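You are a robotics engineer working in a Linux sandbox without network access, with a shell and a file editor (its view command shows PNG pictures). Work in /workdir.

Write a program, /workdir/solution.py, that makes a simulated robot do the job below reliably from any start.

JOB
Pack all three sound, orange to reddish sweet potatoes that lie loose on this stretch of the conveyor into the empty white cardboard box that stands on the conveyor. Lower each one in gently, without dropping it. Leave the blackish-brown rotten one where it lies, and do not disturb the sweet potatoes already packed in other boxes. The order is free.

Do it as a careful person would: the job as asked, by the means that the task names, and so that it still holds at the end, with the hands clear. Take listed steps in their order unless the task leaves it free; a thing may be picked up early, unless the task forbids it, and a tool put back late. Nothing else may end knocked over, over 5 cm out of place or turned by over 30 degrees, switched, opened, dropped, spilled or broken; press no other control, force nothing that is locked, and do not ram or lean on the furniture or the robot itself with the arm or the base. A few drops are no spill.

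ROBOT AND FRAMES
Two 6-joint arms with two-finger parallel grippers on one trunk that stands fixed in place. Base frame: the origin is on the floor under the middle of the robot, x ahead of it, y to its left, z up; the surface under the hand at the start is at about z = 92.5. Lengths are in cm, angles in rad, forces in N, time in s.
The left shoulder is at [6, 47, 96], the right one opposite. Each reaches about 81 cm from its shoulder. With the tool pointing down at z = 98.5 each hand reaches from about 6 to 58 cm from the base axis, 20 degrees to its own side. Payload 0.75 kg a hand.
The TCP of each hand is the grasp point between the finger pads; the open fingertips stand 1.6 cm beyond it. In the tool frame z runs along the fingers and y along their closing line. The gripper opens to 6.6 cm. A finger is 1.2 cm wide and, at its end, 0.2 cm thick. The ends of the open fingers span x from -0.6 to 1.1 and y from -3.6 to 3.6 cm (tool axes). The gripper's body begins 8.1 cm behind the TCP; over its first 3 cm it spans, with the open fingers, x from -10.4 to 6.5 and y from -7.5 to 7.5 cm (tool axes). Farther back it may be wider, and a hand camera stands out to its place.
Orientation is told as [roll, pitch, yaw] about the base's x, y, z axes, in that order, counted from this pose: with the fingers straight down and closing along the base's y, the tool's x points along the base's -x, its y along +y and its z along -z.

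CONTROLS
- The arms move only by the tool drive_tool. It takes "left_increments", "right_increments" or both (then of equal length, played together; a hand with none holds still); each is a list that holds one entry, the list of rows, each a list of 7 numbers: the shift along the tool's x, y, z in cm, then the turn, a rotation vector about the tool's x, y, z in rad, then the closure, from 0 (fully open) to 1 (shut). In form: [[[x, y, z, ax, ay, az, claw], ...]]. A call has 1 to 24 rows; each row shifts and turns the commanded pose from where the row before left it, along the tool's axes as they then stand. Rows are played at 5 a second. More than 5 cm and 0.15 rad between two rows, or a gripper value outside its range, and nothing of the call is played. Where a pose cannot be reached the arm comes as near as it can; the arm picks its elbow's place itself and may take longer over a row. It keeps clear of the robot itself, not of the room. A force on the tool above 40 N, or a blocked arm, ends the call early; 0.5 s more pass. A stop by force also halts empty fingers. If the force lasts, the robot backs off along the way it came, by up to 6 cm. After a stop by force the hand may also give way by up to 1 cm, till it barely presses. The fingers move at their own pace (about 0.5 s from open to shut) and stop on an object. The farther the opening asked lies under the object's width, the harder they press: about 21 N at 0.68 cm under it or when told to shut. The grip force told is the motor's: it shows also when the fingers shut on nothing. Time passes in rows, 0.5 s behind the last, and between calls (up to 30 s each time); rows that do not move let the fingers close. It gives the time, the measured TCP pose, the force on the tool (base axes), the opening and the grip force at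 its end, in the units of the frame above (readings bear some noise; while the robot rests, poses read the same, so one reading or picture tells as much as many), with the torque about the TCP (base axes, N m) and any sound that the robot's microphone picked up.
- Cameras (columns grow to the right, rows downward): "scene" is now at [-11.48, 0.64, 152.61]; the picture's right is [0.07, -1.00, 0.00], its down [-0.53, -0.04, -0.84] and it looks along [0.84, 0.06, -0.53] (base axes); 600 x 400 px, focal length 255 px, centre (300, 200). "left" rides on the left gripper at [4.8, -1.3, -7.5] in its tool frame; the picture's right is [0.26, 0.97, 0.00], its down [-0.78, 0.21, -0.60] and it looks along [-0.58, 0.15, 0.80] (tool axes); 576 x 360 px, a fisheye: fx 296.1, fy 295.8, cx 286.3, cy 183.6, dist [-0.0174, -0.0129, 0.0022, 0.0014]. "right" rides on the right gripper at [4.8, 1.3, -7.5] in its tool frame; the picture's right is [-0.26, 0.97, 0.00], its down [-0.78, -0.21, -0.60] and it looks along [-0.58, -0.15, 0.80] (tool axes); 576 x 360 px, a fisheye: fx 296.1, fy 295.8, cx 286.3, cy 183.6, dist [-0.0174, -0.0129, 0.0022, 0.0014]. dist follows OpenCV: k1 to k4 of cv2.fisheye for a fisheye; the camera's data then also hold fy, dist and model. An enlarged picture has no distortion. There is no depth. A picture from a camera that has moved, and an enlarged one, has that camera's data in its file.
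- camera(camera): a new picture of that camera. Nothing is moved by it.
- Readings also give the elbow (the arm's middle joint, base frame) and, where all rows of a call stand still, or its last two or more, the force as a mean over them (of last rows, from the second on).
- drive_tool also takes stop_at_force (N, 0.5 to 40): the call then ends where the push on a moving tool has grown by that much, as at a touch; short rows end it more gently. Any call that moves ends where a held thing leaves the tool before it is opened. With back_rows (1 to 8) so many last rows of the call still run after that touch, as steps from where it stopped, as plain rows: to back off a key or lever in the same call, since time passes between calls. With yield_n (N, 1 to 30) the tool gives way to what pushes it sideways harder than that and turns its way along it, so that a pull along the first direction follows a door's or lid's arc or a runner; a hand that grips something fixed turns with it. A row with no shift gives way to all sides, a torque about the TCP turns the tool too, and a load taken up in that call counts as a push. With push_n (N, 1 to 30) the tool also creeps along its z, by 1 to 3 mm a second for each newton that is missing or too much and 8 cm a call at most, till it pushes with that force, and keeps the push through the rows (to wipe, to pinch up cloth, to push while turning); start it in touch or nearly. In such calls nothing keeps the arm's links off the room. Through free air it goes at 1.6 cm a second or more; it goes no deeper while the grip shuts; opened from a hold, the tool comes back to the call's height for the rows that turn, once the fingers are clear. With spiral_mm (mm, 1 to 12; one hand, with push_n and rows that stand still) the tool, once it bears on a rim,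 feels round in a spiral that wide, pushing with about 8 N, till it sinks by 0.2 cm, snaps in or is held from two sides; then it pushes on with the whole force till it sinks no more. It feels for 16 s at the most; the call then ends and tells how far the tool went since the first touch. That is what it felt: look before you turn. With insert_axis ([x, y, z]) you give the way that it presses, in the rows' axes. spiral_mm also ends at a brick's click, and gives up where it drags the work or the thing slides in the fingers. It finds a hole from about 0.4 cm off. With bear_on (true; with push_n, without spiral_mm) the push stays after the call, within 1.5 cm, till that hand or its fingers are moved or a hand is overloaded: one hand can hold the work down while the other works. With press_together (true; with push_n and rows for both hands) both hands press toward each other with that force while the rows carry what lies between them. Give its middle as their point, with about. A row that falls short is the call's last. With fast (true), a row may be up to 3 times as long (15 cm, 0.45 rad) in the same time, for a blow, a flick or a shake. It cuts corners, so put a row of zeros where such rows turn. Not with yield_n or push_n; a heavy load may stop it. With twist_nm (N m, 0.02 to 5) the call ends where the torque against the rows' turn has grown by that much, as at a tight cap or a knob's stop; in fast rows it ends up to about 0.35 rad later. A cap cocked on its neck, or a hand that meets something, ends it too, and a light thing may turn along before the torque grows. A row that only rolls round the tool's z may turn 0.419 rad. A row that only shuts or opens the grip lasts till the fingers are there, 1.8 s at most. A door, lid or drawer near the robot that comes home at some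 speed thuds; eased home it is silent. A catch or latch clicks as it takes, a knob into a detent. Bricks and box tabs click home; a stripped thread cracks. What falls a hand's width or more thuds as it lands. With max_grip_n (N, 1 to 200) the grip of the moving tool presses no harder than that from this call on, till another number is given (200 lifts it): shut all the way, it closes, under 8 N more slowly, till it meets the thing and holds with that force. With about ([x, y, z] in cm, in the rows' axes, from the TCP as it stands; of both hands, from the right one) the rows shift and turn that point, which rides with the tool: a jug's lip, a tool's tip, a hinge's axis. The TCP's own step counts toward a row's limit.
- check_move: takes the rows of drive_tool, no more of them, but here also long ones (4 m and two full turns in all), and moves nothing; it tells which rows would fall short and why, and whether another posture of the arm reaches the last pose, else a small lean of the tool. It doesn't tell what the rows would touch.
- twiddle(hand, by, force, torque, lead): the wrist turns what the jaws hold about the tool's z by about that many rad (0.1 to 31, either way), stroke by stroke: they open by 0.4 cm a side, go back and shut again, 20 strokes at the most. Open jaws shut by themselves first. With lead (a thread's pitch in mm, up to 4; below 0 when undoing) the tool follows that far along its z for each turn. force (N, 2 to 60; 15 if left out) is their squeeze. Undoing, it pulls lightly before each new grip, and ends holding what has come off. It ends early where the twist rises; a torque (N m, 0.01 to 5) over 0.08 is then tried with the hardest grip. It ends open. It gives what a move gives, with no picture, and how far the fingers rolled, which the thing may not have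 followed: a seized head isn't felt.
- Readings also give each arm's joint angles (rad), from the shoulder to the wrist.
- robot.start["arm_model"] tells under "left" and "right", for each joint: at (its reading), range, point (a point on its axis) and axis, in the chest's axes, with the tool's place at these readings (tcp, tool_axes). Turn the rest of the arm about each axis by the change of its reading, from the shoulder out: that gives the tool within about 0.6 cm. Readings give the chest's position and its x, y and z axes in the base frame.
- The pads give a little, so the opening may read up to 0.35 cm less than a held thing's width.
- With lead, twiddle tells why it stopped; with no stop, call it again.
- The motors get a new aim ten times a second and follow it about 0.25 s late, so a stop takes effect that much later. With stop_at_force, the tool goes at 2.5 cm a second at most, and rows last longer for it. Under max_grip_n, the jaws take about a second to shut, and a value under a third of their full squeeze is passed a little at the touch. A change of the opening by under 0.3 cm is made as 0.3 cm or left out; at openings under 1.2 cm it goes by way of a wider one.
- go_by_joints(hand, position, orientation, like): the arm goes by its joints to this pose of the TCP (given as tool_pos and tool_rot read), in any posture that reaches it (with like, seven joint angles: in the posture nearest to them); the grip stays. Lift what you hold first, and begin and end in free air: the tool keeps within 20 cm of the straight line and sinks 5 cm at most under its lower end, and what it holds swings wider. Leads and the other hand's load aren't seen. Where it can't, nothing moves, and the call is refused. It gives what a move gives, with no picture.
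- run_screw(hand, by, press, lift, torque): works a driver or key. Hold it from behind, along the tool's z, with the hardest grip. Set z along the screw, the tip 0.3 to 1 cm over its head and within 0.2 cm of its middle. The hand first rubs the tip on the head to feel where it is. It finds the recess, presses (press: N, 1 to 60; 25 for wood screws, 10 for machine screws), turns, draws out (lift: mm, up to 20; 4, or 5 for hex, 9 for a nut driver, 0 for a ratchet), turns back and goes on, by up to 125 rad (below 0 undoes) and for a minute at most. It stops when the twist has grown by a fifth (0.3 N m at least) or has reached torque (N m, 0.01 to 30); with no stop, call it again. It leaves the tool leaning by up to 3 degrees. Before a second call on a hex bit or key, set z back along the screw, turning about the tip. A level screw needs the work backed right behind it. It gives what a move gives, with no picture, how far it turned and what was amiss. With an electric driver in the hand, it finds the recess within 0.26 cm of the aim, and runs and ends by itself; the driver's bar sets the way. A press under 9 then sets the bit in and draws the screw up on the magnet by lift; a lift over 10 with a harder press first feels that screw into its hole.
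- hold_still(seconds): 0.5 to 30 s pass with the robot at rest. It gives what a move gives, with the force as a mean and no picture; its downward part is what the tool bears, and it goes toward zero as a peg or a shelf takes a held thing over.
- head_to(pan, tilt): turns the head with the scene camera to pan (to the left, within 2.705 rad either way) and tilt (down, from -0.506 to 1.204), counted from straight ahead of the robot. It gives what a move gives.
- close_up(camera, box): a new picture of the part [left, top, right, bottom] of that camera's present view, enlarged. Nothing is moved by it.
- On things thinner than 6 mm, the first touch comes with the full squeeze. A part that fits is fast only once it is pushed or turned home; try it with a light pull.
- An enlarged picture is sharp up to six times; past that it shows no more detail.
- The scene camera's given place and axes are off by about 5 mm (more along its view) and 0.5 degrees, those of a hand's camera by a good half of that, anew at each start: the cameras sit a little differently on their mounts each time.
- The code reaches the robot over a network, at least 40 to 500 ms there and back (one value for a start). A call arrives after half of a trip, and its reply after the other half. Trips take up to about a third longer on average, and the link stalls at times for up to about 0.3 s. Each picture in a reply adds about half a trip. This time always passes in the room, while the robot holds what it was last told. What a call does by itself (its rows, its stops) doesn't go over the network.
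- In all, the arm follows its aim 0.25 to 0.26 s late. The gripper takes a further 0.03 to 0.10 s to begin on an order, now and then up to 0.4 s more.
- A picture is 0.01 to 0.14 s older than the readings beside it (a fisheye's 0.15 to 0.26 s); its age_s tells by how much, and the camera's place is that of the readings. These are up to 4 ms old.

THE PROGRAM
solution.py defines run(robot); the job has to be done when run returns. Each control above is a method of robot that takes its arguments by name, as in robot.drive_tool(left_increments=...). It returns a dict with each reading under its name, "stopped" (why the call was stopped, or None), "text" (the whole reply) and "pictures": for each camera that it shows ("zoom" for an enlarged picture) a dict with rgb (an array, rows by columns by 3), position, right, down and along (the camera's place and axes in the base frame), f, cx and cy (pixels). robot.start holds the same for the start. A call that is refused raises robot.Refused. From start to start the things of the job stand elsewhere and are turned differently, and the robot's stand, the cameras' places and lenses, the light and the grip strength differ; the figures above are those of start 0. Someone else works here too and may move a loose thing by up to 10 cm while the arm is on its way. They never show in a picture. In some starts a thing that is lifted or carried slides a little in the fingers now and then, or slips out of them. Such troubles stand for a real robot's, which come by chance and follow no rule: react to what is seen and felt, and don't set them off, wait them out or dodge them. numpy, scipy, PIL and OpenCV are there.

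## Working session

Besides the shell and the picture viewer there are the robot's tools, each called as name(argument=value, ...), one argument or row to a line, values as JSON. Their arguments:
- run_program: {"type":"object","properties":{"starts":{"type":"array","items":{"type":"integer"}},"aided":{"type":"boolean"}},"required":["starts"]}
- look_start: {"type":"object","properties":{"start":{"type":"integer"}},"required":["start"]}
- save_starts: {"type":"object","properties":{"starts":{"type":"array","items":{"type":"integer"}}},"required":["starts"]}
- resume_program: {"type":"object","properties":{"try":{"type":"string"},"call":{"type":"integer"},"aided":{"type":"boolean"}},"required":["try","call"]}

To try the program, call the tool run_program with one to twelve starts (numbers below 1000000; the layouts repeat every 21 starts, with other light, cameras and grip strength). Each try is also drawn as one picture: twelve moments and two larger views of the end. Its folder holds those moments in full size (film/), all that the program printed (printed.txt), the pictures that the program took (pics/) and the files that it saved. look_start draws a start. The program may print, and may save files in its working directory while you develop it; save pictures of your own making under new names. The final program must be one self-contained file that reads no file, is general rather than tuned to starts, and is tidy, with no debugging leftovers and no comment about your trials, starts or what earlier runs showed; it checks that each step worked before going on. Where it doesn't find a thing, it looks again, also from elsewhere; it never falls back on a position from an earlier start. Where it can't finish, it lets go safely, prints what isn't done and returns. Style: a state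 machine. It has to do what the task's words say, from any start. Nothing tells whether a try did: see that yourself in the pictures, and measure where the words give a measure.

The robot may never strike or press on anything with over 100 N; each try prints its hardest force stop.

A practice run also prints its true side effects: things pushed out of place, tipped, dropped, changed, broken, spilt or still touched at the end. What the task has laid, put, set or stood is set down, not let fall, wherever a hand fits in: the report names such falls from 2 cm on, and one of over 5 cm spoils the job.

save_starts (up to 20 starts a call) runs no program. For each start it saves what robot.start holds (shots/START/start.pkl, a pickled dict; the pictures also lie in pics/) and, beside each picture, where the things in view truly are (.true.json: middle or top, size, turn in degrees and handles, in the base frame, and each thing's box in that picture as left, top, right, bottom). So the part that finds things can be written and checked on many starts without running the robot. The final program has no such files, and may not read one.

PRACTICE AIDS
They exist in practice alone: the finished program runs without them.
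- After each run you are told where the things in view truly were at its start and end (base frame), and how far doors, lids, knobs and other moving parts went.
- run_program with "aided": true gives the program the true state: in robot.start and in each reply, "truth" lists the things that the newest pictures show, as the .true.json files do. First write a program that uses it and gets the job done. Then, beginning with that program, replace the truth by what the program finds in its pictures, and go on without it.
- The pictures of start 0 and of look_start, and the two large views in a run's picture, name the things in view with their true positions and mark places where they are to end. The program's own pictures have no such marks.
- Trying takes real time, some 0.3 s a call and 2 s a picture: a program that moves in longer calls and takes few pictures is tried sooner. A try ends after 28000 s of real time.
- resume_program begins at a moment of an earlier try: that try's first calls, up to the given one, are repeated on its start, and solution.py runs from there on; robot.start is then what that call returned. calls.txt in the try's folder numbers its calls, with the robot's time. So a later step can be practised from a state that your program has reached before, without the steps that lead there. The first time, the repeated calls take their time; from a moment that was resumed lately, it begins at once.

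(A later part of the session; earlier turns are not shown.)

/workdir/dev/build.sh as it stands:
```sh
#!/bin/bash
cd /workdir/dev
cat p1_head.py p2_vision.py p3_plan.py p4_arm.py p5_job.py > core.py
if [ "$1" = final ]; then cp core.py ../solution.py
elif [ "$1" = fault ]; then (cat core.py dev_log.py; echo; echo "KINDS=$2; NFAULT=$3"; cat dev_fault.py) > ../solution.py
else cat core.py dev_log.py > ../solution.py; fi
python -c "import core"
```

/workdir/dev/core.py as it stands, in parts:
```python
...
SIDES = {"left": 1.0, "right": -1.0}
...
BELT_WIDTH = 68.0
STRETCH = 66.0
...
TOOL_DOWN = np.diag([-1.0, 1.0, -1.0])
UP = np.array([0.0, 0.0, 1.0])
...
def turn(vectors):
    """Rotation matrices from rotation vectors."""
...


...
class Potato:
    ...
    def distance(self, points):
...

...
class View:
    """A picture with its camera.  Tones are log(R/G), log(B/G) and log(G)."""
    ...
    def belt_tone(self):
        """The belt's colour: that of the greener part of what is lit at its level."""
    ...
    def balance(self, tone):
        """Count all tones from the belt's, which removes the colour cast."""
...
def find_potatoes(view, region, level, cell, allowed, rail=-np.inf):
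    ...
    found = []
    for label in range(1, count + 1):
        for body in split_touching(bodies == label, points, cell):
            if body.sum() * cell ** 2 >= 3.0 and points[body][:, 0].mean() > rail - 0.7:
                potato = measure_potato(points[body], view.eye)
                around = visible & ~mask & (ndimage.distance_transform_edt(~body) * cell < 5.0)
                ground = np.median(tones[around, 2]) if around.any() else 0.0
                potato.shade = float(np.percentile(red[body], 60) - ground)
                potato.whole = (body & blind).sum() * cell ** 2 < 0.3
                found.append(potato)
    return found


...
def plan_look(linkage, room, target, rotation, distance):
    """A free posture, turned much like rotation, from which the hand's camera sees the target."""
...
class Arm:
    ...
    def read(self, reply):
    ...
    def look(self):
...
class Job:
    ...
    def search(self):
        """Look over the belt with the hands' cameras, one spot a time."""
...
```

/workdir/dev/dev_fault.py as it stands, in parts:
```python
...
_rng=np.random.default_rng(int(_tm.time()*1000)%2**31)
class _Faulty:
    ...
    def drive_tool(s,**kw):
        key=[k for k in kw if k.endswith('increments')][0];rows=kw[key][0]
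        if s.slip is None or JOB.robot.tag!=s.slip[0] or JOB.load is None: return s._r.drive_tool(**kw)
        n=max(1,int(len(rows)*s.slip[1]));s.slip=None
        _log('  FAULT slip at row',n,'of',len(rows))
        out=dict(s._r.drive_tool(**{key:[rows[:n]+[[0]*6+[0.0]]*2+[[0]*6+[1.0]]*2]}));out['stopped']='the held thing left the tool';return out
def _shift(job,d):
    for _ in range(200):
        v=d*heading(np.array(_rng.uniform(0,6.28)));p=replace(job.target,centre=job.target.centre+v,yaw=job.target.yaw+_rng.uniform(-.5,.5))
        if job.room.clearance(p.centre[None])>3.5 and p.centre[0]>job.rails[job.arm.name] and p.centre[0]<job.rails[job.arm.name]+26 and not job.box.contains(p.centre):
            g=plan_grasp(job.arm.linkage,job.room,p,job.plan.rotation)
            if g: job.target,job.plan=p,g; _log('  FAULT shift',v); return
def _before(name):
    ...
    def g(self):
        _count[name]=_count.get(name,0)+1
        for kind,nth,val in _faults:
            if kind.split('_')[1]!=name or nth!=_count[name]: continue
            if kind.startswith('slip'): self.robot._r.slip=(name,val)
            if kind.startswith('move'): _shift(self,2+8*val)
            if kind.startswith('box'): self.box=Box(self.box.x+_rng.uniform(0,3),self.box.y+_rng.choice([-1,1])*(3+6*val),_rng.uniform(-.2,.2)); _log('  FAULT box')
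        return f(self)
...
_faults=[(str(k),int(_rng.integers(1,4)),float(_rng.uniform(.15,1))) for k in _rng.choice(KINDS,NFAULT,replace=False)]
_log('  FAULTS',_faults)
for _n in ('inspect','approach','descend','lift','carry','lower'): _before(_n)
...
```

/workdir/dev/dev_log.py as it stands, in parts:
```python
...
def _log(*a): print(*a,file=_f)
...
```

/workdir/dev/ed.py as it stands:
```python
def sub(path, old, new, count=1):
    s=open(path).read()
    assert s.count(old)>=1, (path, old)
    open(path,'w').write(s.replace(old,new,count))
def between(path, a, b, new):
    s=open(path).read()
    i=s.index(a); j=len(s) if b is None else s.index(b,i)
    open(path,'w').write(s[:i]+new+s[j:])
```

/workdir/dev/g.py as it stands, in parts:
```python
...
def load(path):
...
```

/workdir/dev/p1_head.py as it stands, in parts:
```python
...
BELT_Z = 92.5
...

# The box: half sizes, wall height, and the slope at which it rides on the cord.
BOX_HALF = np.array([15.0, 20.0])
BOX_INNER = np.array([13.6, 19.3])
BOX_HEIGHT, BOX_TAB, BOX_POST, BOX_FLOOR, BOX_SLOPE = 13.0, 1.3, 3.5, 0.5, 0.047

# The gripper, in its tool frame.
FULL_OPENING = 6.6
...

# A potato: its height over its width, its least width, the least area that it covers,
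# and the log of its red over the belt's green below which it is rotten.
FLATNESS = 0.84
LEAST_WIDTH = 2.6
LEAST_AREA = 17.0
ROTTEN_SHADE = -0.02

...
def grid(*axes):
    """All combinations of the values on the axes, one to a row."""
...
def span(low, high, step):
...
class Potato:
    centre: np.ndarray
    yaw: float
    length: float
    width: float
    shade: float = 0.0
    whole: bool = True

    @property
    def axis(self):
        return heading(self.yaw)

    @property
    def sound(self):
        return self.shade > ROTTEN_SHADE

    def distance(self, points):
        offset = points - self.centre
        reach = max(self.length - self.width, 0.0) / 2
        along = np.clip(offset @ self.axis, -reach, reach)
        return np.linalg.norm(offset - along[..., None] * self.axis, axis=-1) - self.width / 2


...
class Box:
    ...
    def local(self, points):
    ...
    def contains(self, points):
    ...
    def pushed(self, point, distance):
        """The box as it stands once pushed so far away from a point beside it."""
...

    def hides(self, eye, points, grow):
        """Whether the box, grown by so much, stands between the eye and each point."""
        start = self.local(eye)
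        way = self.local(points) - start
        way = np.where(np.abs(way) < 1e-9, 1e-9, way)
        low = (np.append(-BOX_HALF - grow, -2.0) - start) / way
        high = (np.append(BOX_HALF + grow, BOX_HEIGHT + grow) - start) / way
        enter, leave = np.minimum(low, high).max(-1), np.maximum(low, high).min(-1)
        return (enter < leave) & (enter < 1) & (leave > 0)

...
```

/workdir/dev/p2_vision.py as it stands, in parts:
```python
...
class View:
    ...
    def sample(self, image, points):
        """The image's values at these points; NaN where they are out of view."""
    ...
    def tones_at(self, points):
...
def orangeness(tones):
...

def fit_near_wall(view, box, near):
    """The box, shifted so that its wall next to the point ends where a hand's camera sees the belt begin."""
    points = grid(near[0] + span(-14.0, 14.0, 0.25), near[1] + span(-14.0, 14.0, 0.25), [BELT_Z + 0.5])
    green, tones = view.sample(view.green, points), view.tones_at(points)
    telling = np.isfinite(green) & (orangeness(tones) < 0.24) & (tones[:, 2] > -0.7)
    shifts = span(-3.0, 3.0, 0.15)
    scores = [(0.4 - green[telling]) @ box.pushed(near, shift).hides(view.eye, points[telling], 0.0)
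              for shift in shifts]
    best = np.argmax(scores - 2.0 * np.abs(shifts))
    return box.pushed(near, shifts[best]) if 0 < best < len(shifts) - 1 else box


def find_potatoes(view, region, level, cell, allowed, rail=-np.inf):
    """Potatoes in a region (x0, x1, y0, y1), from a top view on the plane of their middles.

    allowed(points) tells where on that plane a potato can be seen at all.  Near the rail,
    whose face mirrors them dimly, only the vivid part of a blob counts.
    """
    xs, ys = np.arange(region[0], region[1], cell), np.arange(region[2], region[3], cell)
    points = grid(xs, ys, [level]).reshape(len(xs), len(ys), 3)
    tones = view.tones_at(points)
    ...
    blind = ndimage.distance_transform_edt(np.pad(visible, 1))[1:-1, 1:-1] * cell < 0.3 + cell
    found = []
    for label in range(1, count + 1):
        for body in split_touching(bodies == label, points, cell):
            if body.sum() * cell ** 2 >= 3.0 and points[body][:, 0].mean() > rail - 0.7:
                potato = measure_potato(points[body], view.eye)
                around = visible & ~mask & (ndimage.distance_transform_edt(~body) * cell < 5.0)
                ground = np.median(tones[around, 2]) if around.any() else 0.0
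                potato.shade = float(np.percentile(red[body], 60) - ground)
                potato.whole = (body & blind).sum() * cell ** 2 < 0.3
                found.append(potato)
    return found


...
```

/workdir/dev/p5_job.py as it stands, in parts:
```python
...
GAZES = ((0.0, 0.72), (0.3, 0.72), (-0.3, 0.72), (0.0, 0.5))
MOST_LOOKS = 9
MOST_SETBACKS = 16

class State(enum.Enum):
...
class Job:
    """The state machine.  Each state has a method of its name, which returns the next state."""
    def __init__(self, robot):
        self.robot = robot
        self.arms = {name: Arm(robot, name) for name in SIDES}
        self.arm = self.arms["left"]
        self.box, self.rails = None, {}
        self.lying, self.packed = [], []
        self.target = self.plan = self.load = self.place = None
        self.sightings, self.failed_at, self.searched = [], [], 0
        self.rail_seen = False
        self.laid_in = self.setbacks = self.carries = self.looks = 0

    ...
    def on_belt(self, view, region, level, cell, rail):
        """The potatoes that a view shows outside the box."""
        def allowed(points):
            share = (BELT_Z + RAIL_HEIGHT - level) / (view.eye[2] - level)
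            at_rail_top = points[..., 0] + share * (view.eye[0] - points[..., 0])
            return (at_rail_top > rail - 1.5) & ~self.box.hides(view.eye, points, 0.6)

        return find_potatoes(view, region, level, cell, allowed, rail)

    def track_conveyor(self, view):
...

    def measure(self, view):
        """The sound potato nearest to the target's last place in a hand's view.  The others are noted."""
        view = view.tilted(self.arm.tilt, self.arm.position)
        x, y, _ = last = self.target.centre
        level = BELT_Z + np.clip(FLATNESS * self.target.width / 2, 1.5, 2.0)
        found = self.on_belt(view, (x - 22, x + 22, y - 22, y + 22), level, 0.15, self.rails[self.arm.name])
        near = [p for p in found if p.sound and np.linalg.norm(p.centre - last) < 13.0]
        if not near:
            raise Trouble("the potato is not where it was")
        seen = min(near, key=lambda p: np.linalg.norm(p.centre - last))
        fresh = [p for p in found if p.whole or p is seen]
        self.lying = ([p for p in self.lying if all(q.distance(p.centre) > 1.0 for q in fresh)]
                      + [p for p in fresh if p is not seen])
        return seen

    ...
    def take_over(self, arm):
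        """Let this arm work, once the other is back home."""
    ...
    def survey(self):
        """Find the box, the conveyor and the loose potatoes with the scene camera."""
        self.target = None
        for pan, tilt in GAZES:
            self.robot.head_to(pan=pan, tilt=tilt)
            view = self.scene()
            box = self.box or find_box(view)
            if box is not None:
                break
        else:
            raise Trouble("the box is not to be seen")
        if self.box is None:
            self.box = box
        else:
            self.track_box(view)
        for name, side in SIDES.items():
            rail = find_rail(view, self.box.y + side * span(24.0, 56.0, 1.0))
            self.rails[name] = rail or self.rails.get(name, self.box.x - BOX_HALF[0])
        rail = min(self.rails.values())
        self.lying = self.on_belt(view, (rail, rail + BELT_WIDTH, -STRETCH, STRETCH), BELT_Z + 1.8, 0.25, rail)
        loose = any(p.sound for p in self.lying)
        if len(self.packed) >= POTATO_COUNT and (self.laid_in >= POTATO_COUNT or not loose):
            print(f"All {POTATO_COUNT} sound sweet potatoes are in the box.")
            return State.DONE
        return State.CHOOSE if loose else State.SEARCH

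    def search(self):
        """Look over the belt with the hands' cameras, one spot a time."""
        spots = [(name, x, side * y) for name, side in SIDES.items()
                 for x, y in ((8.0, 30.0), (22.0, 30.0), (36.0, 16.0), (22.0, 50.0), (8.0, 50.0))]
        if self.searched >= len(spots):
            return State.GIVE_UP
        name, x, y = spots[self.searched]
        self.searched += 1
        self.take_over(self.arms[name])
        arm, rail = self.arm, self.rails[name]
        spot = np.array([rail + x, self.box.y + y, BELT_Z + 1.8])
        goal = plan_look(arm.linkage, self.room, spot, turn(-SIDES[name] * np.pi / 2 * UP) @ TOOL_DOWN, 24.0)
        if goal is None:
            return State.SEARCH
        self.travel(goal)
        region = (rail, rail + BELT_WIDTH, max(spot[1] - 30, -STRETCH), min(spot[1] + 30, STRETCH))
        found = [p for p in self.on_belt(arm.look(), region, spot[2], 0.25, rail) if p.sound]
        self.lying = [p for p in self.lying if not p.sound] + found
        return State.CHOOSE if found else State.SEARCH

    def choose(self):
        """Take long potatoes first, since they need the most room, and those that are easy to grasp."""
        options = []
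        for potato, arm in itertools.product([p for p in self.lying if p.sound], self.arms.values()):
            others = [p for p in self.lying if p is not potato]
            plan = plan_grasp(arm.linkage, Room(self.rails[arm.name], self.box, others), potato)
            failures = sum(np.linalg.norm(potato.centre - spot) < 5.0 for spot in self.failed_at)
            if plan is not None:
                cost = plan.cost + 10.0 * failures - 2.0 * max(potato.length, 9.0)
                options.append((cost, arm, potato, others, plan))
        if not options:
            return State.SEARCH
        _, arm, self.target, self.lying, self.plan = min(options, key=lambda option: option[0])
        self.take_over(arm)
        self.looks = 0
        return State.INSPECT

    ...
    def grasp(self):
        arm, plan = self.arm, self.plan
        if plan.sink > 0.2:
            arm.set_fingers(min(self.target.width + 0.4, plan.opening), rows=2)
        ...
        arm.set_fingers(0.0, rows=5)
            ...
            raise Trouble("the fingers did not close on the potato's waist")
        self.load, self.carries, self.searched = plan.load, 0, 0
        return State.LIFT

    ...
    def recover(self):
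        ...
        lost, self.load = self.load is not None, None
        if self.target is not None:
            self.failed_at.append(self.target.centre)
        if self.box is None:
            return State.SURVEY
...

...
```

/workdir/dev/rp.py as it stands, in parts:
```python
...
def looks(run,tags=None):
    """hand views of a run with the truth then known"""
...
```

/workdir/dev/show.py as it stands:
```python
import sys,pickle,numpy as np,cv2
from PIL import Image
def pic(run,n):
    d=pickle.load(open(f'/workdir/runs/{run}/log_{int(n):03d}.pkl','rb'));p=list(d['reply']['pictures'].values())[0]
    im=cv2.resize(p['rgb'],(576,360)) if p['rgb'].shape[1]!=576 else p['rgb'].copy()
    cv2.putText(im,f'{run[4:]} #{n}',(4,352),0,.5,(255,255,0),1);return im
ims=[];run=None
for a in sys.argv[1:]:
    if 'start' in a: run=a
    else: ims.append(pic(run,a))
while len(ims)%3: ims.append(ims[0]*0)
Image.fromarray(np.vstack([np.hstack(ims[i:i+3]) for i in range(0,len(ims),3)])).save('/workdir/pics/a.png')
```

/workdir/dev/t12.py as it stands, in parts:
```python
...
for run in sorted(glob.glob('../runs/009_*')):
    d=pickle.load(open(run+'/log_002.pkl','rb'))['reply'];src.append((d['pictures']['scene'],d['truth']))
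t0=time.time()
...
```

View /workdir/pics/a.png

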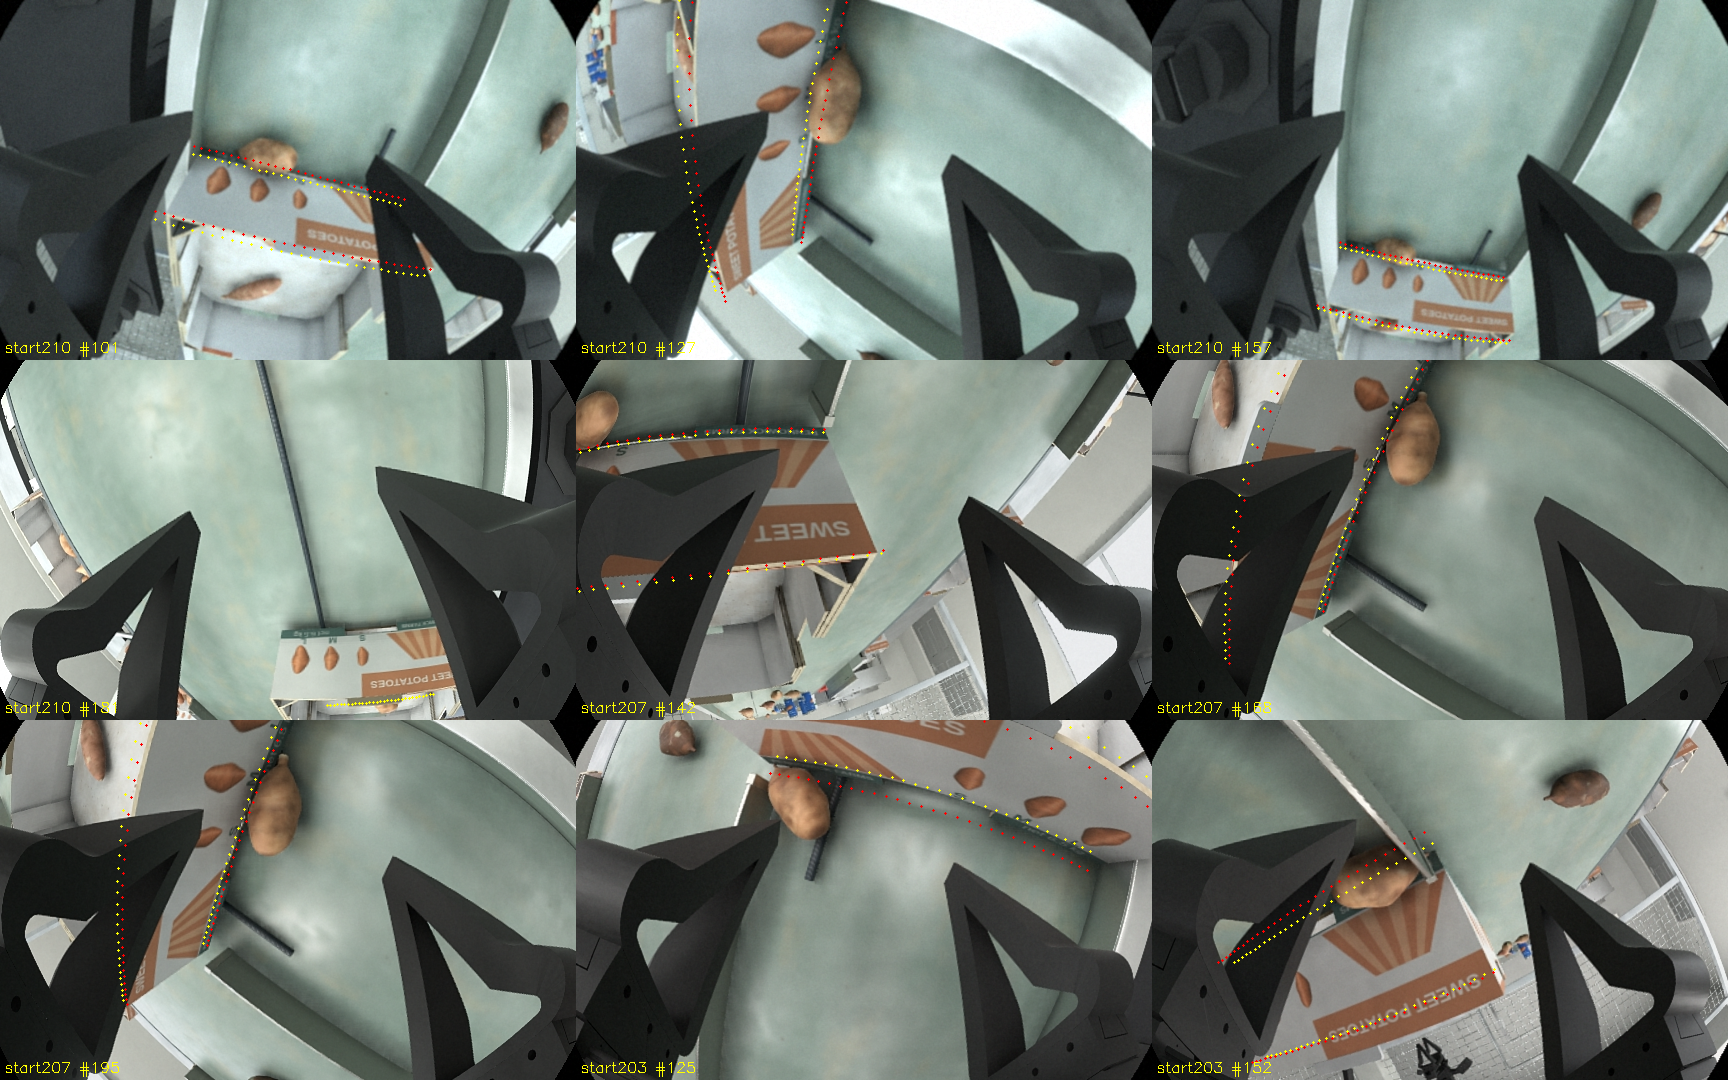

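```bash
cd /workdir/dev; cat > e7.py <<'E'
from ed import *
between('p2_vision.py','def fit_near_wall','def find_potatoes(','''def fit_near_wall(view, box, near):
    """The box, shifted so that its wall next to the point stands where a hand's camera sees the belt end."""
    points = grid(near[0] + span(-14.0, 14.0, 0.3), near[1] + span(-14.0, 14.0, 0.3), [BELT_Z + 0.5])
    green, tones = view.sample(view.green, points), view.tones_at(points)
    telling = np.isfinite(green) & (orangeness(tones) < 0.24) & (tones[:, 2] > -0.7)
    shifts = span(-3.6, 3.6, 0.15)
    scores = [(0.4 - green[telling]) @ box.pushed(near, shift).hides(view.eye, points[telling], -BOX_GREEN_FOOT)
              for shift in shifts]
    best = np.argmax(scores - 2.0 * np.abs(shifts))
    return box.pushed(near, shifts[best]) if 0 < best < len(shifts) - 1 else box


''')
sub('p1_head.py','''# The box: half sizes, wall height, and the slope at which it rides on the cord.
''','''# The box: half sizes, wall height, the slope at which it rides on the cord,
# and how much smaller the green band printed round its foot makes it look.
''')
sub('p1_head.py','''1.3, 3.5, 0.5, 0.047
''','''1.3, 3.5, 0.5, 0.047
BOX_GREEN_FOOT = 0.8
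''')
E
python e7.py; ./build.sh; cat > t19.py <<'E'
from rp import *
E=[]
for run in sorted(sum([glob.glob('/workdir/runs/'+a) for a in sys.argv[1:]],[])):
    tr=open(run+'/trace.txt').read()
    b=re.search(r'box \[(.*?)\]',tr)[1].split();box=Box(float(b[0]),float(b[1]),np.radians(float(b[2])));rail=box.x-15.3
    T={};o=''
    for n,a,view,d,st in looks(run):
        T.update({tuple(t['size']):t for t in d['reply']['truth'] if t['name'].startswith('sweet')});tb=[t for t in st['truth'] if 'box' in t['name']][0]['centre']
        if d['tag'] not in('inspect','approach','descend'): continue
        t=min([t for t in T.values() if abs(t['centre'][1]-tb[1])>20],key=lambda t:np.linalg.norm(t['centre']-a.position));c=np.array(t['centre'])
        g=abs(c[1]-tb[1])-20
        if g>11: continue
        b2=fit_near_wall(view,box,c)
        P=find_potatoes(view,(c[0]-22,c[0]+22,c[1]-22,c[1]+22),94.3,.15,lambda p:~b2.hides(view.eye,p,-.5),rail)
        P=[p for p in P if np.linalg.norm(p.centre-c)<5]
        if not P: o+=' NONE';continue
        p=min(P,key=lambda p:np.linalg.norm(p.centre-c));e=[abs(bb.local(p.centre)[1])-20-g for bb in(box,b2)];E.append(e)
        o+=f" {d['tag'][0]}{g:.0f}:{e[0]:.1f}/{e[1]:.1f}{'' if p.whole else '*'}"
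    print(run.split('/')[-1],o)
print(np.mean(E,0),np.std(E,0))
E
python t19.py '010*' '013_start210' | cut -c1-220
```

```text
010_start1234  i10:-0.5/-0.2 a10:-0.6/0.3 d10:-0.7/2.0
010_start31415  i10:-0.0/0.4 a10:-0.1/0.4 d10:0.2/0.6* i11:0.5/0.0 a11:0.3/0.2 d11:0.2/0.2 i10:0.1/0.1 a10:-0.0/0.3 d10:-0.2/1.0
010_start36  i10:-1.1/1.1 a10:-1.0/2.4 d10:-0.8/-0.8
010_start37  i10:0.8/-0.4 a10:0.7/0.1 d10:0.5/0.5
010_start38  i10:-1.4/1.4 i10:-1.9/-1.9 a10:-1.3/-1.3 d10:-1.3/-1.3
010_start39  i10:0.5/-0.6 a10:0.5/-1.0 d10:0.6/-1.3 i10:-0.4/-0.4 a10:-0.5/-0.5 d10:-0.5/-0.5
010_start40  i10:-1.1/1.0 a10:-0.9/2.1 d10:-1.1/-1.1 i6:-0.9/0.0 a6:-0.7/0.2 d6:-1.0/1.1
010_start41  i10:0.1/0.7* i10:-0.1/0.5 a10:-0.0/0.9* d10:0.1/1.0* i11:0.7/-0.2 a11:0.6/0.5 d11:0.5/0.5 i10:0.3/-0.0 a10:0.2/0.5 d10:0.1/2.5
010_start48  i9:0.9/1.6 a9:0.6/4.0* d9:0.3/3.8* i10:-0.9/2.5 a10:-0.9/2.6 d10:-0.9/2.6
010_start5555  i10:-0.4/1.2 a10:-0.5/2.1 d10:-0.5/2.6
010_start77777  i10:-0.7/-0.9 a10:-0.5/0.4 d10:-0.2/1.9
010_start90210  i10:-0.9/-0.5 a10:-0.7/0.4 d10:-0.6/1.0
013_start210  i10:0.2/-0.3 a10:0.5/2.3 d10:0.9/0.9* i10:-1.0/-0.3 a10:-1.1/0.6 d10:-1.2/2.0 i2:-0.1/0.7 i2:-0.0/0.7 i2:-0.0/0.4 a2:-0.3/0.7 i2:-0.2/2.5 i2:-0.1/1.0 i2:-0.0/0.7 a2:-0.4/0.7 i2:-0.1/0.9 i2:-0.0/0.7 i2:-0.0/
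[-0.25  0.68] [0.61 1.13]
```

```bash
cd /workdir/dev; cat > e8.py <<'E'
from ed import *
between('p2_vision.py','def fit_near_wall','def find_potatoes(','')
sub('p1_head.py','''# The box: half sizes, wall height, the slope at which it rides on the cord,
# and how much smaller the green band printed round its foot makes it look.
''','''# The box: half sizes, wall height, and the slope at which it rides on the cord.
''')
sub('p1_head.py','BOX_GREEN_FOOT = 0.8\n','')
sub('p1_head.py','''    def hides(self, eye, points, grow):
        """Whether the box, grown by so much, stands between the eye and each point."""''','''    def hides(self, eye, points, grow, base=-2.0):
        """Whether the box, from this height up and grown by so much, stands between the eye and each point."""''')
sub('p1_head.py','np.append(-BOX_HALF - grow, -2.0)','np.append(-BOX_HALF - grow, base)')
f='p5_job.py'
sub(f,'''            return (at_rail_top > rail - 1.5) & ~self.box.hides(view.eye, points, 0.6)

        return find_potatoes(view, region, level, cell, allowed, rail)
''','''            # Some of the box's foot is let through, so that a potato lying against it is seen whole.
            hidden = self.box.hides(view.eye, points, -1.5) | self.box.hides(view.eye, points, 0.6, base=6.5)
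            return (at_rail_top > rail - 1.5) & ~hidden

        return [p for p in find_potatoes(view, region, level, cell, allowed, rail) if not self.box.contains(p.centre)]
''')
sub(f,'''    def measure(self, view):
        """The sound potato nearest to the target's last place in a hand's view.  The others are noted."""''',
'''    def measure(self, view):
        """The sound potato nearest to the target's last place in a hand's view.  The others are noted.

        Once it has been sighted, it is known by its place, since the hand's shadow darkens it.
        """''')
sub(f,'''        near = [p for p in found if p.sound and np.linalg.norm(p.centre - last) < 13.0]
''','''        near = [p for p in found if np.linalg.norm(p.centre - last) < (13.0 if p.sound else 2.0 * bool(self.sightings))]
''')
sub(f,'fresh = [p for p in found if p.whole or p is seen]','fresh = [p for p in found if (p.whole and p.width > LEAST_WIDTH) or p is seen]')
E
python e8.py; ./build.sh; cat > t20.py <<'E'
"""all blobs that on_belt gives, against the truth"""
from rp import *
V=len(sys.argv)>2 and sys.argv[1]=='-v'
for run in sorted(sum([glob.glob('/workdir/runs/'+a) for a in sys.argv[1:]],[])):
    tr=open(run+'/trace.txt').read()
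    b=re.search(r'box \[(.*?)\]',tr)[1].split();box=Box(float(b[0]),float(b[1]),np.radians(float(b[2])));rail=box.x-15.3
    J=Job.__new__(Job);J.box=box
    T={};o=''
    for n,a,view,d,st in looks(run):
        T.update({(t['name'],*t['size']):t for t in st['truth']+d['reply']['truth'] if 'box' not in t['name'] and ((t['name'],*t['size']) not in T or t in d['reply']['truth'])});tb=[t for t in st['truth'] if 'box' in t['name']][0]['centre']
        if d['tag'] not in('inspect','approach','descend','search'): continue
        c=a.position+a.rotation[:,2]*(a.position[2]-94)
        for p in J.on_belt(view,(c[0]-22,c[0]+22,c[1]-22,c[1]+22),94.3,.15,rail):
            t=min(T.values(),key=lambda t:np.linalg.norm(t['centre']-p.centre));e=np.linalg.norm(t['centre']-p.centre);g=abs(t['centre'][1]-tb[1])-20
            s=f"#{n}{d['tag'][0]} {p.length:.1f}x{p.width:.1f}{'' if p.whole else '*'} s{p.shade:.2f}"
            if e>5: o+=f"\n   FALSE {s} {box.local(p.centre)[:2].round(0)}"
            elif t['name'][0]=='r': o+=f" [rot s{p.shade:.2f}]"
            elif g<4 or not p.sound: o+=f" ({s})"
    print(run.split('/')[-1],o)
E
python t20.py '010*' '013_start210' 013_start207 013_start203 | cut -c1-700
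```

```text
010_start1234 
010_start31415 
010_start36 
   FALSE #77d 2.0x2.0* s-0.20 [18. 15.]
010_start37 
   FALSE #40i 6.4x2.2* s0.55 [ 9. 20.]
   FALSE #73i 4.4x2.0* s0.40 [ 7. 20.]
010_start38 
   FALSE #40i 2.0x2.0* s0.50 [16. 17.] [rot s-0.02] [rot s0.56] [rot s0.02]
   FALSE #45a 10.6x3.2* s0.50 [22. 12.] [rot s-0.10]
   FALSE #48d 8.0x3.7* s0.43 [22. 12.] [rot s0.00]
010_start39 
010_start40 
   FALSE #40a 8.3x2.3* s0.28 [-15.  18.]
010_start41 
   FALSE #42i 2.0x2.0* s0.54 [ 8. 20.]
010_start48 
   FALSE #37i 2.1x2.0* s0.08 [-14. -21.]
   FALSE #37i 3.9x2.0* s0.16 [ -5. -20.]
010_start5555 
010_start77777 
010_start90210 
013_start203 
   FALSE #5i 10.7x2.5* s0.22 [ -9. -20.]
   FALSE #7a 10.0x2.0* s0.24 [ -8. -20.]
   FALSE #10d 10.5x2.0* s0.27 [ -9. -20.] (#121s 5.7x2.0* s0.19) (#125i 8.8x5.0 s0.25) (#128i 8.3x4.5 s0.20) (#131i 8.1x4.8* s0.25) (#133a 8.4x4.7 s0.55) (#135a 8.2x4.7 s0.38) (#138d 8.4x4.9 s0.42) (#146s 7.8x4.3* s0.38)
   FALSE #149i 11.5x3.8* s0.48 [18. 17.]
   FALSE #149i 6.3x2.0* s0.05 [21. 20.] (#152i 5.2x2.0* s0.39)
   FALSE #152i 8.1x3.0* s-0.28 [34. 11.] (#159s 7.9x4.4 s0.39) [rot s-0.24]
   FALSE #162i 6.6x3.7* s-0.62 [17. 18.] (#162i 6.0x3.0* s0.73)
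   FALSE #162i 2.8x2.0* s-0.27 [20. 10.] (#165i 8.9x4.8* s0.34) [rot s-0.38] (#168i 8.9x4.5* s0.83)
   FALSE #168i 4.7x2.0 s-0.71 [17. 21.]
   FALSE #168i 4.3x2.0* s-0.20 [20. 13.] (#178i 8.9x4.8* s0.40) (#181i 9.7x4.6* s0.87)
   FALSE #181i 5.7x2.8 s-0.59 [18. 21.]
   FALSE #181i 9.6x2.6* s-0.19 [22. 12.] (#184i 9.2x4.7* s0.36) [rot s-0.32]
   FALSE #186a 10.3x4.2* s-0.42 [23. 13.]
   FALSE #186a 14.3x7.0* s0.25 [17. 22.] (#190i 8.9x4.8* s0.35) [rot s-0.26] (#192a 9.1x4.9* s0.85)
   FALSE #192a 5.9x2.0 s-0.64 [18. 22.]
   FALSE #192a 10.5x2.9* s-0.36 [21. 13.] [rot s-0.95] (#196d 9.0x5.0* s0.89)
   FALSE #196d 6.4x2.0 s-0.69 [18. 22.]
   FALSE #196d 19.0x3.3* s-0.32 [23. 11.] [rot s-0.58]
013_start207  (#122s 7.2x4.3 s0.24) (#125i 8.1x4.3 s0.17) (#128i 7.9x4.2 s0.16) (#131i 8.0x4.3 s0.18) (#133a 7.9x4.3 s0.06) (#142s 4.6x3.2* s0.52) (#145i 7.0x4.9 s0.19)
   FALSE #145i 2.4x2.0* s0.56 [17. 16.] (#148i 7.7x4.3 s0.14) (#151i 8.0x4.3 s0.13) (#153a 7.0x4.1 s0.14)
   FALSE #153a 2.0x2.0* s0.52 [15. 18.] (#155a 8.3x4.2 s0.06) (#158d 8.2x4.3 s-0.03)
   FALSE #158d 2.0x2.0* s0.44 [16. 18.] (#168i 6.9x4.2 s0.21) (#171i 7.1x4.3 s0.20) (#174i 8.0x4.3 s0.15) (#176a 7.4x4.2 s0.09) (#179d 8.2x4.3 s-0.04)
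   FALSE #179d 2.0x2.0* s0.44 [16. 18.] (#189i 7.6x4.3 s0.19) (#192i 7.9x4.3 s0.20) (#195i 7.9x4.3 s0.17) (#197a 8.1x4.3 s0.09)
013_start210  (#101s 7.2x4.4 s0.24) (#104i 8.2x4.4 s0.18) (#107i 8.2x4.3 s0.17) (#110i 8.2x4.3 s0.18) (#112a 8.2x4.4 s0.07)
   FALSE #119s 2.6x2.0* s-0.01 [15. 18.] (#124i 7.2x4.5* s0.25)
   FALSE #124i 2.0x2.0* s0.36 [16. 17.] (#127i 8.5x4.4 s0.19) (#130i 8.1x4.4 s0.19) (#132a 8.3x4.4 s0.07) (#142i 8.1x4.4 s0.17) (#145i 8.1x4.3 s0.18) (#148i 8.1x4.3 s0.18) (#150a 8.2x4.3 s0.06) (#160i 8.3x4.4 s0.18) (#163i 8.1x4.3 s0.17) (#166i 8.1x4.3 s0.16) (#168a 8.2x4.4 s0.05)
```

```bash
cd /workdir/dev; python show.py 010_start38 40 43 45 013_start203 149 186 196
```

```text
(no output)
```

View /workdir/pics/a.png

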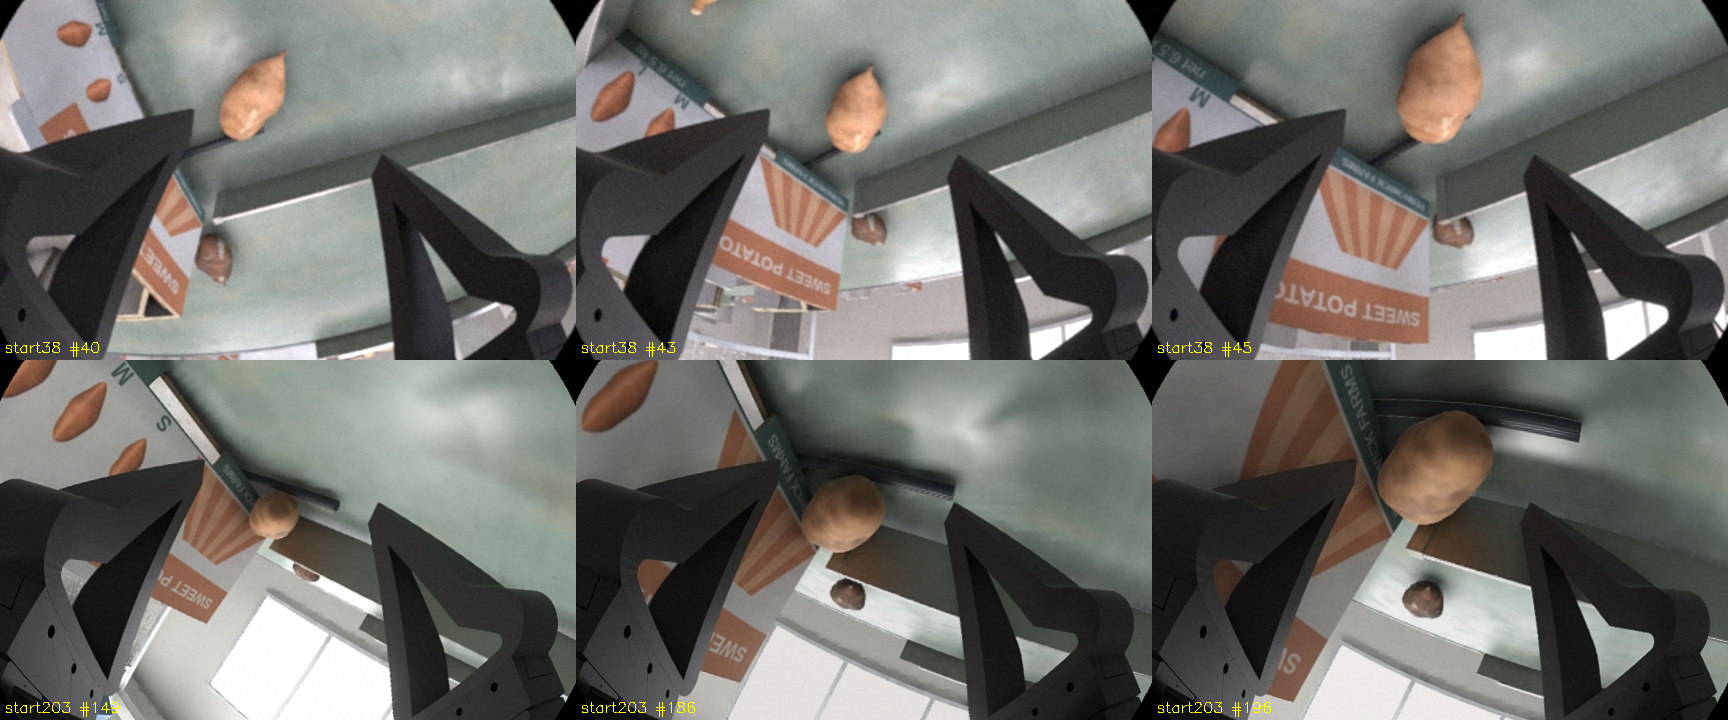

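```bash
cd /workdir/dev; cat > t21.py <<'E'
"""colour features of true potatoes in all logged views"""
from rp import *
import core,json
feat=[]
src=open('core.py').read().replace("                potato.whole =","                potato.f=(np.percentile(orangeness(tones)[body],50),np.percentile(orangeness(tones)[body],80),np.median(tones[body,0]),np.median(tones[body,1]))\n                potato.whole =")
exec(src,core.__dict__)
R=[]
def add(kind,name,P,T,eye):
    for p in P:
        t=min(T,key=lambda t:np.linalg.norm(t['centre']-p.centre));e=np.linalg.norm(t['centre']-p.centre)
        R.append((kind,name,'F' if e>4.5 else t['name'][0],p.shade,*p.f,p.length,p.width,p.whole,np.linalg.norm(eye-p.centre)))
for run in sorted(sum([glob.glob('/workdir/runs/'+a) for a in sys.argv[2:]],[])):
    tr=open(run+'/trace.txt').read()
    b=re.search(r'box \[(.*?)\]',tr)[1].split();box=core.Box(float(b[0]),float(b[1]),np.radians(float(b[2])));rail=box.x-15.3
    J=core.Job.__new__(core.Job);J.box=box;T={}
    d=pickle.load(open(run+'/log_002.pkl','rb'));v=core.View(d['reply']['pictures']['scene']);v.balance(v.belt_tone())
    T={(t['name'],*t['size']):t for t in d['reply']['truth'] if 'box' not in t['name']}
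    add('scene',run[14:],J.on_belt(v,(rail,rail+68,-66,66),94.3,.25,rail),list(T.values()),v.eye)
    for n,a,view,d,st in looks(run):
        T.update({(t['name'],*t['size']):t for t in d['reply']['truth'] if 'box' not in t['name']})
        if d['tag'] not in('inspect','approach','descend','search'): continue
        c=a.position+a.rotation[:,2]*(a.position[2]-94)
        add(d['tag'],f'{run[14:]}#{n}',J.on_belt(view,(rail,rail+68,c[1]-30,c[1]+30),94.3,.25,rail),list(T.values()),view.eye)
pickle.dump(R,open(sys.argv[1],'wb'))
E
(python t21.py /tmp/f1.pkl '008*' '009_start2[3-589]' '009_start3*' '013*' & python t21.py /tmp/f2.pkl '010*' '012_start20[1247]'; wait); python - <<'E'
import pickle,numpy as np,cv2
np.set_printoptions(precision=2,suppress=True,linewidth=200)
R=pickle.load(open('/tmp/f1.pkl','rb'))+pickle.load(open('/tmp/f2.pkl','rb'))
im=np.full((600,1500,3),255,np.uint8)
for j,(a,lo,hi) in enumerate(((4,0.2,1.3),(5,0.2,1.3),(6,0.1,1.0))):
  for r in R:
    if r[9]<2.6 and r[0]!='scene': continue
    x=int(500*j+(r[a]-lo)/(hi-lo)*480);y=int(300-r[3]*280)
    col={'s':(0,160,0),'r':(255,0,0),'F':(0,0,255)}[r[2]]
    cv2.circle(im,(x,y),4 if r[0]=='scene' else 2,col,1 if r[0]=='scene' else -1)
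  for v in np.arange(lo,hi,.1): cv2.putText(im,f'{v:.1f}',(int(500*j+(v-lo)/(hi-lo)*480),595),0,.4,(0,0,0))
for v in np.arange(-1,1,.2): cv2.putText(im,f'{v:.1f}',(0,int(300-v*280)),0,.4,(0,0,0))
cv2.imwrite('/workdir/pics/a.png',im[...,::-1])
E
```

```text
(no output)
```

View /workdir/pics/a.png

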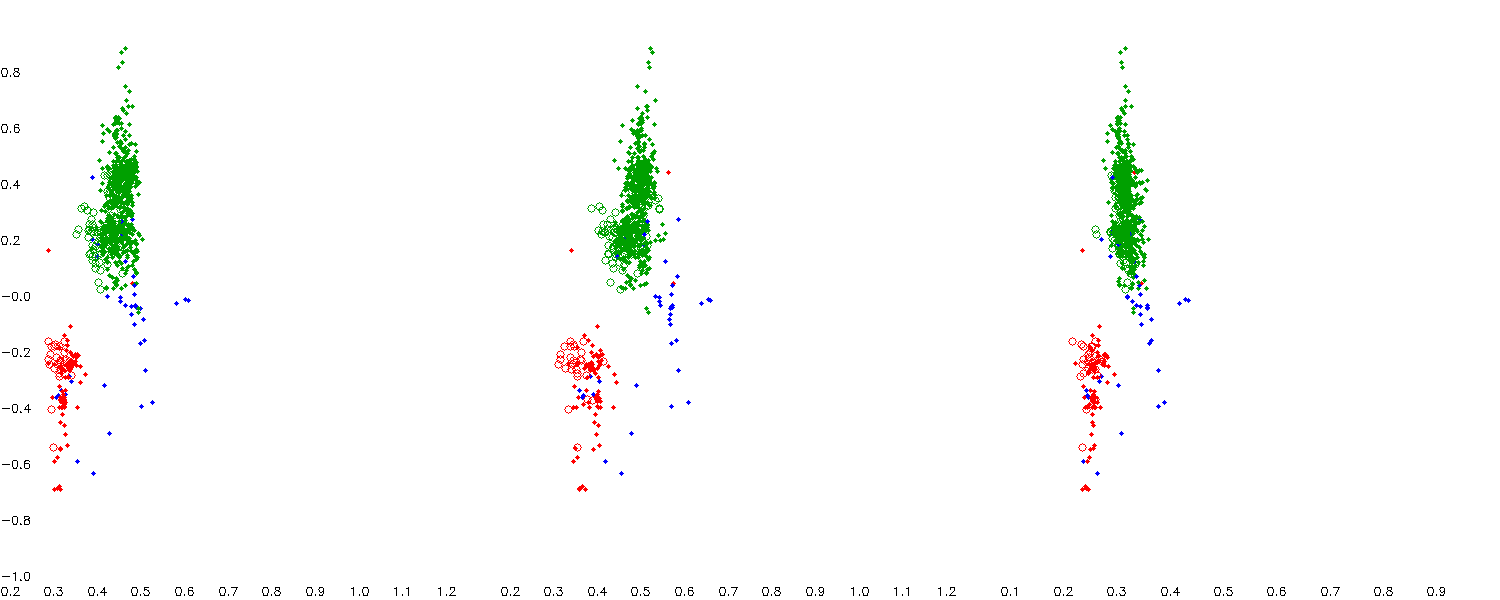

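```bash
cd /workdir/dev; cat > e9.py <<'E'
from ed import *
sub('p1_head.py','''# A potato: its height over its width, its least width, the least area that it covers,
# and the log of its red over the belt's green below which it is rotten.
''','''# A potato: its height over its width, its least width, the least area that it covers,
# and the glow (brightness over the belt plus three times orangeness) below which it is rotten.
''')
sub('p1_head.py','ROTTEN_SHADE = -0.02','ROTTEN_GLOW = 1.11')
sub('p1_head.py','    shade: float = 0.0','    glow: float = np.inf')
sub('p1_head.py','self.shade > ROTTEN_SHADE','self.glow > ROTTEN_GLOW')
sub('p2_vision.py','potato.shade = float(np.percentile(red[body], 60) - ground)','potato.glow = float(np.percentile(red[body], 60) - ground + 3 * np.median(orangeness(tones[body])))')
f='p5_job.py'
sub(f,'''        """The sound potato nearest to the target's last place in a hand's view.  The others are noted.

        Once it has been sighted, it is known by its place, since the hand's shadow darkens it.
        """''','''        """The sound potato nearest to the target's last place in a hand's view.  The others are noted."""''')
sub(f,'''        near = [p for p in found if np.linalg.norm(p.centre - last) < (13.0 if p.sound else 2.0 * bool(self.sightings))]
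''','''        near = [p for p in found if p.sound and np.linalg.norm(p.centre - last) < 13.0]
''')
sub(f,'''        return [p for p in find_potatoes(view, region, level, cell, allowed, rail) if not self.box.contains(p.centre)]
''','''        found = find_potatoes(view, region, level, cell, allowed, rail)
        return [p for p in found if not self.box.hides(view.eye, p.centre, 0.3)]
''')
sub('dev_log.py','s{p.shade:.2f}','s{p.glow-ROTTEN_GLOW:.2f}')
E
python e9.py; sed -i 's/p.shade/p.glow-ROTTEN_GLOW/g' t20.py; ./build.sh; python t20.py '010*' '013_start210' 013_start207 013_start203 | cut -c1-260
```

```text
010_start1234 
010_start31415 
010_start36 
010_start37 
   FALSE #40i 6.4x2.2* s0.98 [ 9. 20.]
   FALSE #73i 4.4x2.0* s0.62 [ 7. 20.]
010_start38  [rot s-0.02] [rot s0.06] [rot s-0.22] [rot s-0.10]
010_start39 
010_start40 
010_start41 
010_start48 
   FALSE #37i 2.1x2.0* s0.41 [-14. -21.]
010_start5555 
010_start77777 
010_start90210 
013_start203  (#121s 5.7x2.0* s0.69) (#125i 8.8x5.0 s0.62) (#128i 8.3x4.5 s0.62) (#131i 8.1x4.8* s0.66) (#133a 8.4x4.7 s0.97) (#135a 8.2x4.7 s0.82) (#138d 8.4x4.9 s0.87) (#146s 7.8x4.3* s0.74)
   FALSE #149i 6.3x2.0* s-0.08 [21. 20.]
   FALSE #152i 8.1x3.0* s-0.27 [34. 11.] (#159s 7.9x4.4 s0.81) [rot s-0.19]
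   FALSE #162i 6.6x3.7* s-0.49 [17. 18.] (#162i 6.0x3.0* s1.10) (#165i 8.9x4.8* s0.74) [rot s-0.20] (#168i 8.9x4.5* s1.13)
   FALSE #168i 4.7x2.0 s-0.64 [17. 21.] (#178i 8.9x4.8* s0.79) (#181i 9.7x4.6* s1.19)
   FALSE #181i 5.7x2.8 s-0.57 [18. 21.] (#184i 9.2x4.7* s0.74) [rot s-0.16]
   FALSE #186a 14.3x7.0* s0.49 [17. 22.] (#190i 8.9x4.8* s0.74) [rot s-0.05] (#192a 9.1x4.9* s1.18)
   FALSE #192a 5.9x2.0 s-0.48 [18. 22.] [rot s-0.98] (#196d 9.0x5.0* s1.24)
   FALSE #196d 6.4x2.0 s-0.41 [18. 22.] [rot s-0.62]
013_start207  (#122s 7.2x4.3 s0.64) (#125i 8.1x4.3 s0.58) (#128i 7.9x4.2 s0.59) (#131i 8.0x4.3 s0.60) (#133a 7.9x4.3 s0.48) (#142s 4.6x3.2* s0.91) (#145i 7.0x4.9 s0.57) (#148i 7.7x4.3 s0.58) (#151i 8.0x4.3 s0.55) (#153a 7.0x4.1 s0.57) (#155a 8.3x4.2 s0.47) (#1
013_start210  (#101s 7.2x4.4 s0.56) (#104i 8.2x4.4 s0.47) (#107i 8.2x4.3 s0.47) (#110i 8.2x4.3 s0.47) (#112a 8.2x4.4 s0.36) (#124i 7.2x4.5* s0.53) (#127i 8.5x4.4 s0.47) (#130i 8.1x4.4 s0.48) (#132a 8.3x4.4 s0.36) (#142i 8.1x4.4 s0.47) (#145i 8.1x4.3 s0.47) (#1
```

```bash
cd /workdir/dev; cat > e10.py <<'E'
from ed import *
f='p5_job.py'
sub(f,'''MOST_LOOKS = 9
''','''# Where a hand looks for a potato: so far beyond the rail, and so far to its side of the box's middle.
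SEARCH_SPOTS = ((8.0, 29.0), (22.0, 29.0), (36.0, 16.0), (22.0, 50.0), (8.0, 50.0))
MOST_LOOKS = 9
''')
sub(f,'''        self.sightings, self.failed_at, self.searched = [], [], 0
''','''        self.sightings, self.failed_at, self.unsearched = [], [], None
''')
sub(f,'''        self.lying = self.on_belt(view, (rail, rail + BELT_WIDTH, -STRETCH, STRETCH), BELT_Z + 1.8, 0.25, rail)
''','''        found = self.on_belt(view, (rail, rail + BELT_WIDTH, -STRETCH, STRETCH), BELT_Z + 1.8, 0.25, rail)
        hidden = [p for p in self.lying if self.box.hides(view.eye, p.centre, 1.5)]
        self.lying = hidden + [p for p in found if all(q.distance(p.centre) > 2.0 for q in hidden)]
''')
between(f,'        spots = [(name, x, side','        arm, rail = self.arm','''        if self.unsearched is None:
            arms = sorted(self.arms.values(), key=lambda arm: arm is not self.arm)
            self.unsearched = list(itertools.product(arms, SEARCH_SPOTS))
        if not self.unsearched:
            return State.GIVE_UP
        arm, (x, y) = self.unsearched.pop(0)
        self.take_over(arm)
''')
between(f,'        arm, rail = self.arm, self.rails[name]','        if goal is None:','''        side, rail = SIDES[arm.name], self.rails[arm.name]
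        spot = np.array([rail + x, self.box.y + side * y, BELT_Z + 1.8])
        goal = plan_look(arm.linkage, self.room, spot, turn(-side * np.pi / 2 * UP) @ TOOL_DOWN, 24.0)
''')
sub(f,'self.load, self.carries, self.searched = plan.load, 0, 0','self.load, self.carries, self.unsearched = plan.load, 0, None')
sub(f,'''        self.take_over(arm)
        self.looks = 0
''','''        self.take_over(arm)
        self.looks, self.sightings = 0, []
''')
sub(f,'''        if self.target is not None:
            self.failed_at.append(self.target.centre)
''','''        if self.target is not None and not lost:
            self.failed_at.append(self.target.centre)
            if self.sightings:
                self.lying.append(self.target)
''')
sub('dev_fault.py','''        n=max(1,int(len(rows)*s.slip[1]));s.slip=None
''','''        n=max(1,int(len(rows)*s.slip[1]))
        if s.slip[1]<0:
            p,R=JOB.arm.position,JOB.arm.rotation
            for n,r in enumerate(rows):
                if abs(p[1]-JOB.box.y)<20-s.slip[1] and n>0: break
                p,R=p+R@np.array(r[:3]),R@turn(r[3:6])
        s.slip=None
''')
sub('dev_fault.py','''            if kind.startswith('move')''','''            if kind.startswith('wall'): self.robot._r.slip=(name,-5-6*val)
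            if kind.startswith('move')''')
sub('dev_fault.py','''_log('  FAULTS',''','''if KINDS[0]=='wall_carry': _faults=[('wall_carry',n,float(_rng.uniform(0,1))) for n in (1,3,5)]
_log('  FAULTS',''')
E
python e10.py; ./build.sh fault "['wall_carry']" 1; sed -n '/def search/,/def choose/p' p5_job.py
```

```text
    def search(self):
        """Look over the belt with the hands' cameras, one spot a time."""
        if self.unsearched is None:
            arms = sorted(self.arms.values(), key=lambda arm: arm is not self.arm)
            self.unsearched = list(itertools.product(arms, SEARCH_SPOTS))
        if not self.unsearched:
            return State.GIVE_UP
        arm, (x, y) = self.unsearched.pop(0)
        self.take_over(arm)
        side, rail = SIDES[arm.name], self.rails[arm.name]
        spot = np.array([rail + x, self.box.y + side * y, BELT_Z + 1.8])
        goal = plan_look(arm.linkage, self.room, spot, turn(-side * np.pi / 2 * UP) @ TOOL_DOWN, 24.0)
        if goal is None:
            return State.SEARCH
        self.travel(goal)
        region = (rail, rail + BELT_WIDTH, max(spot[1] - 30, -STRETCH), min(spot[1] + 30, STRETCH))
        found = [p for p in self.on_belt(arm.look(), region, spot[2], 0.25, rail) if p.sound]
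        self.lying = [p for p in self.lying if not p.sound] + found
        return State.CHOOSE if found else State.SEARCH

    def choose(self):
```

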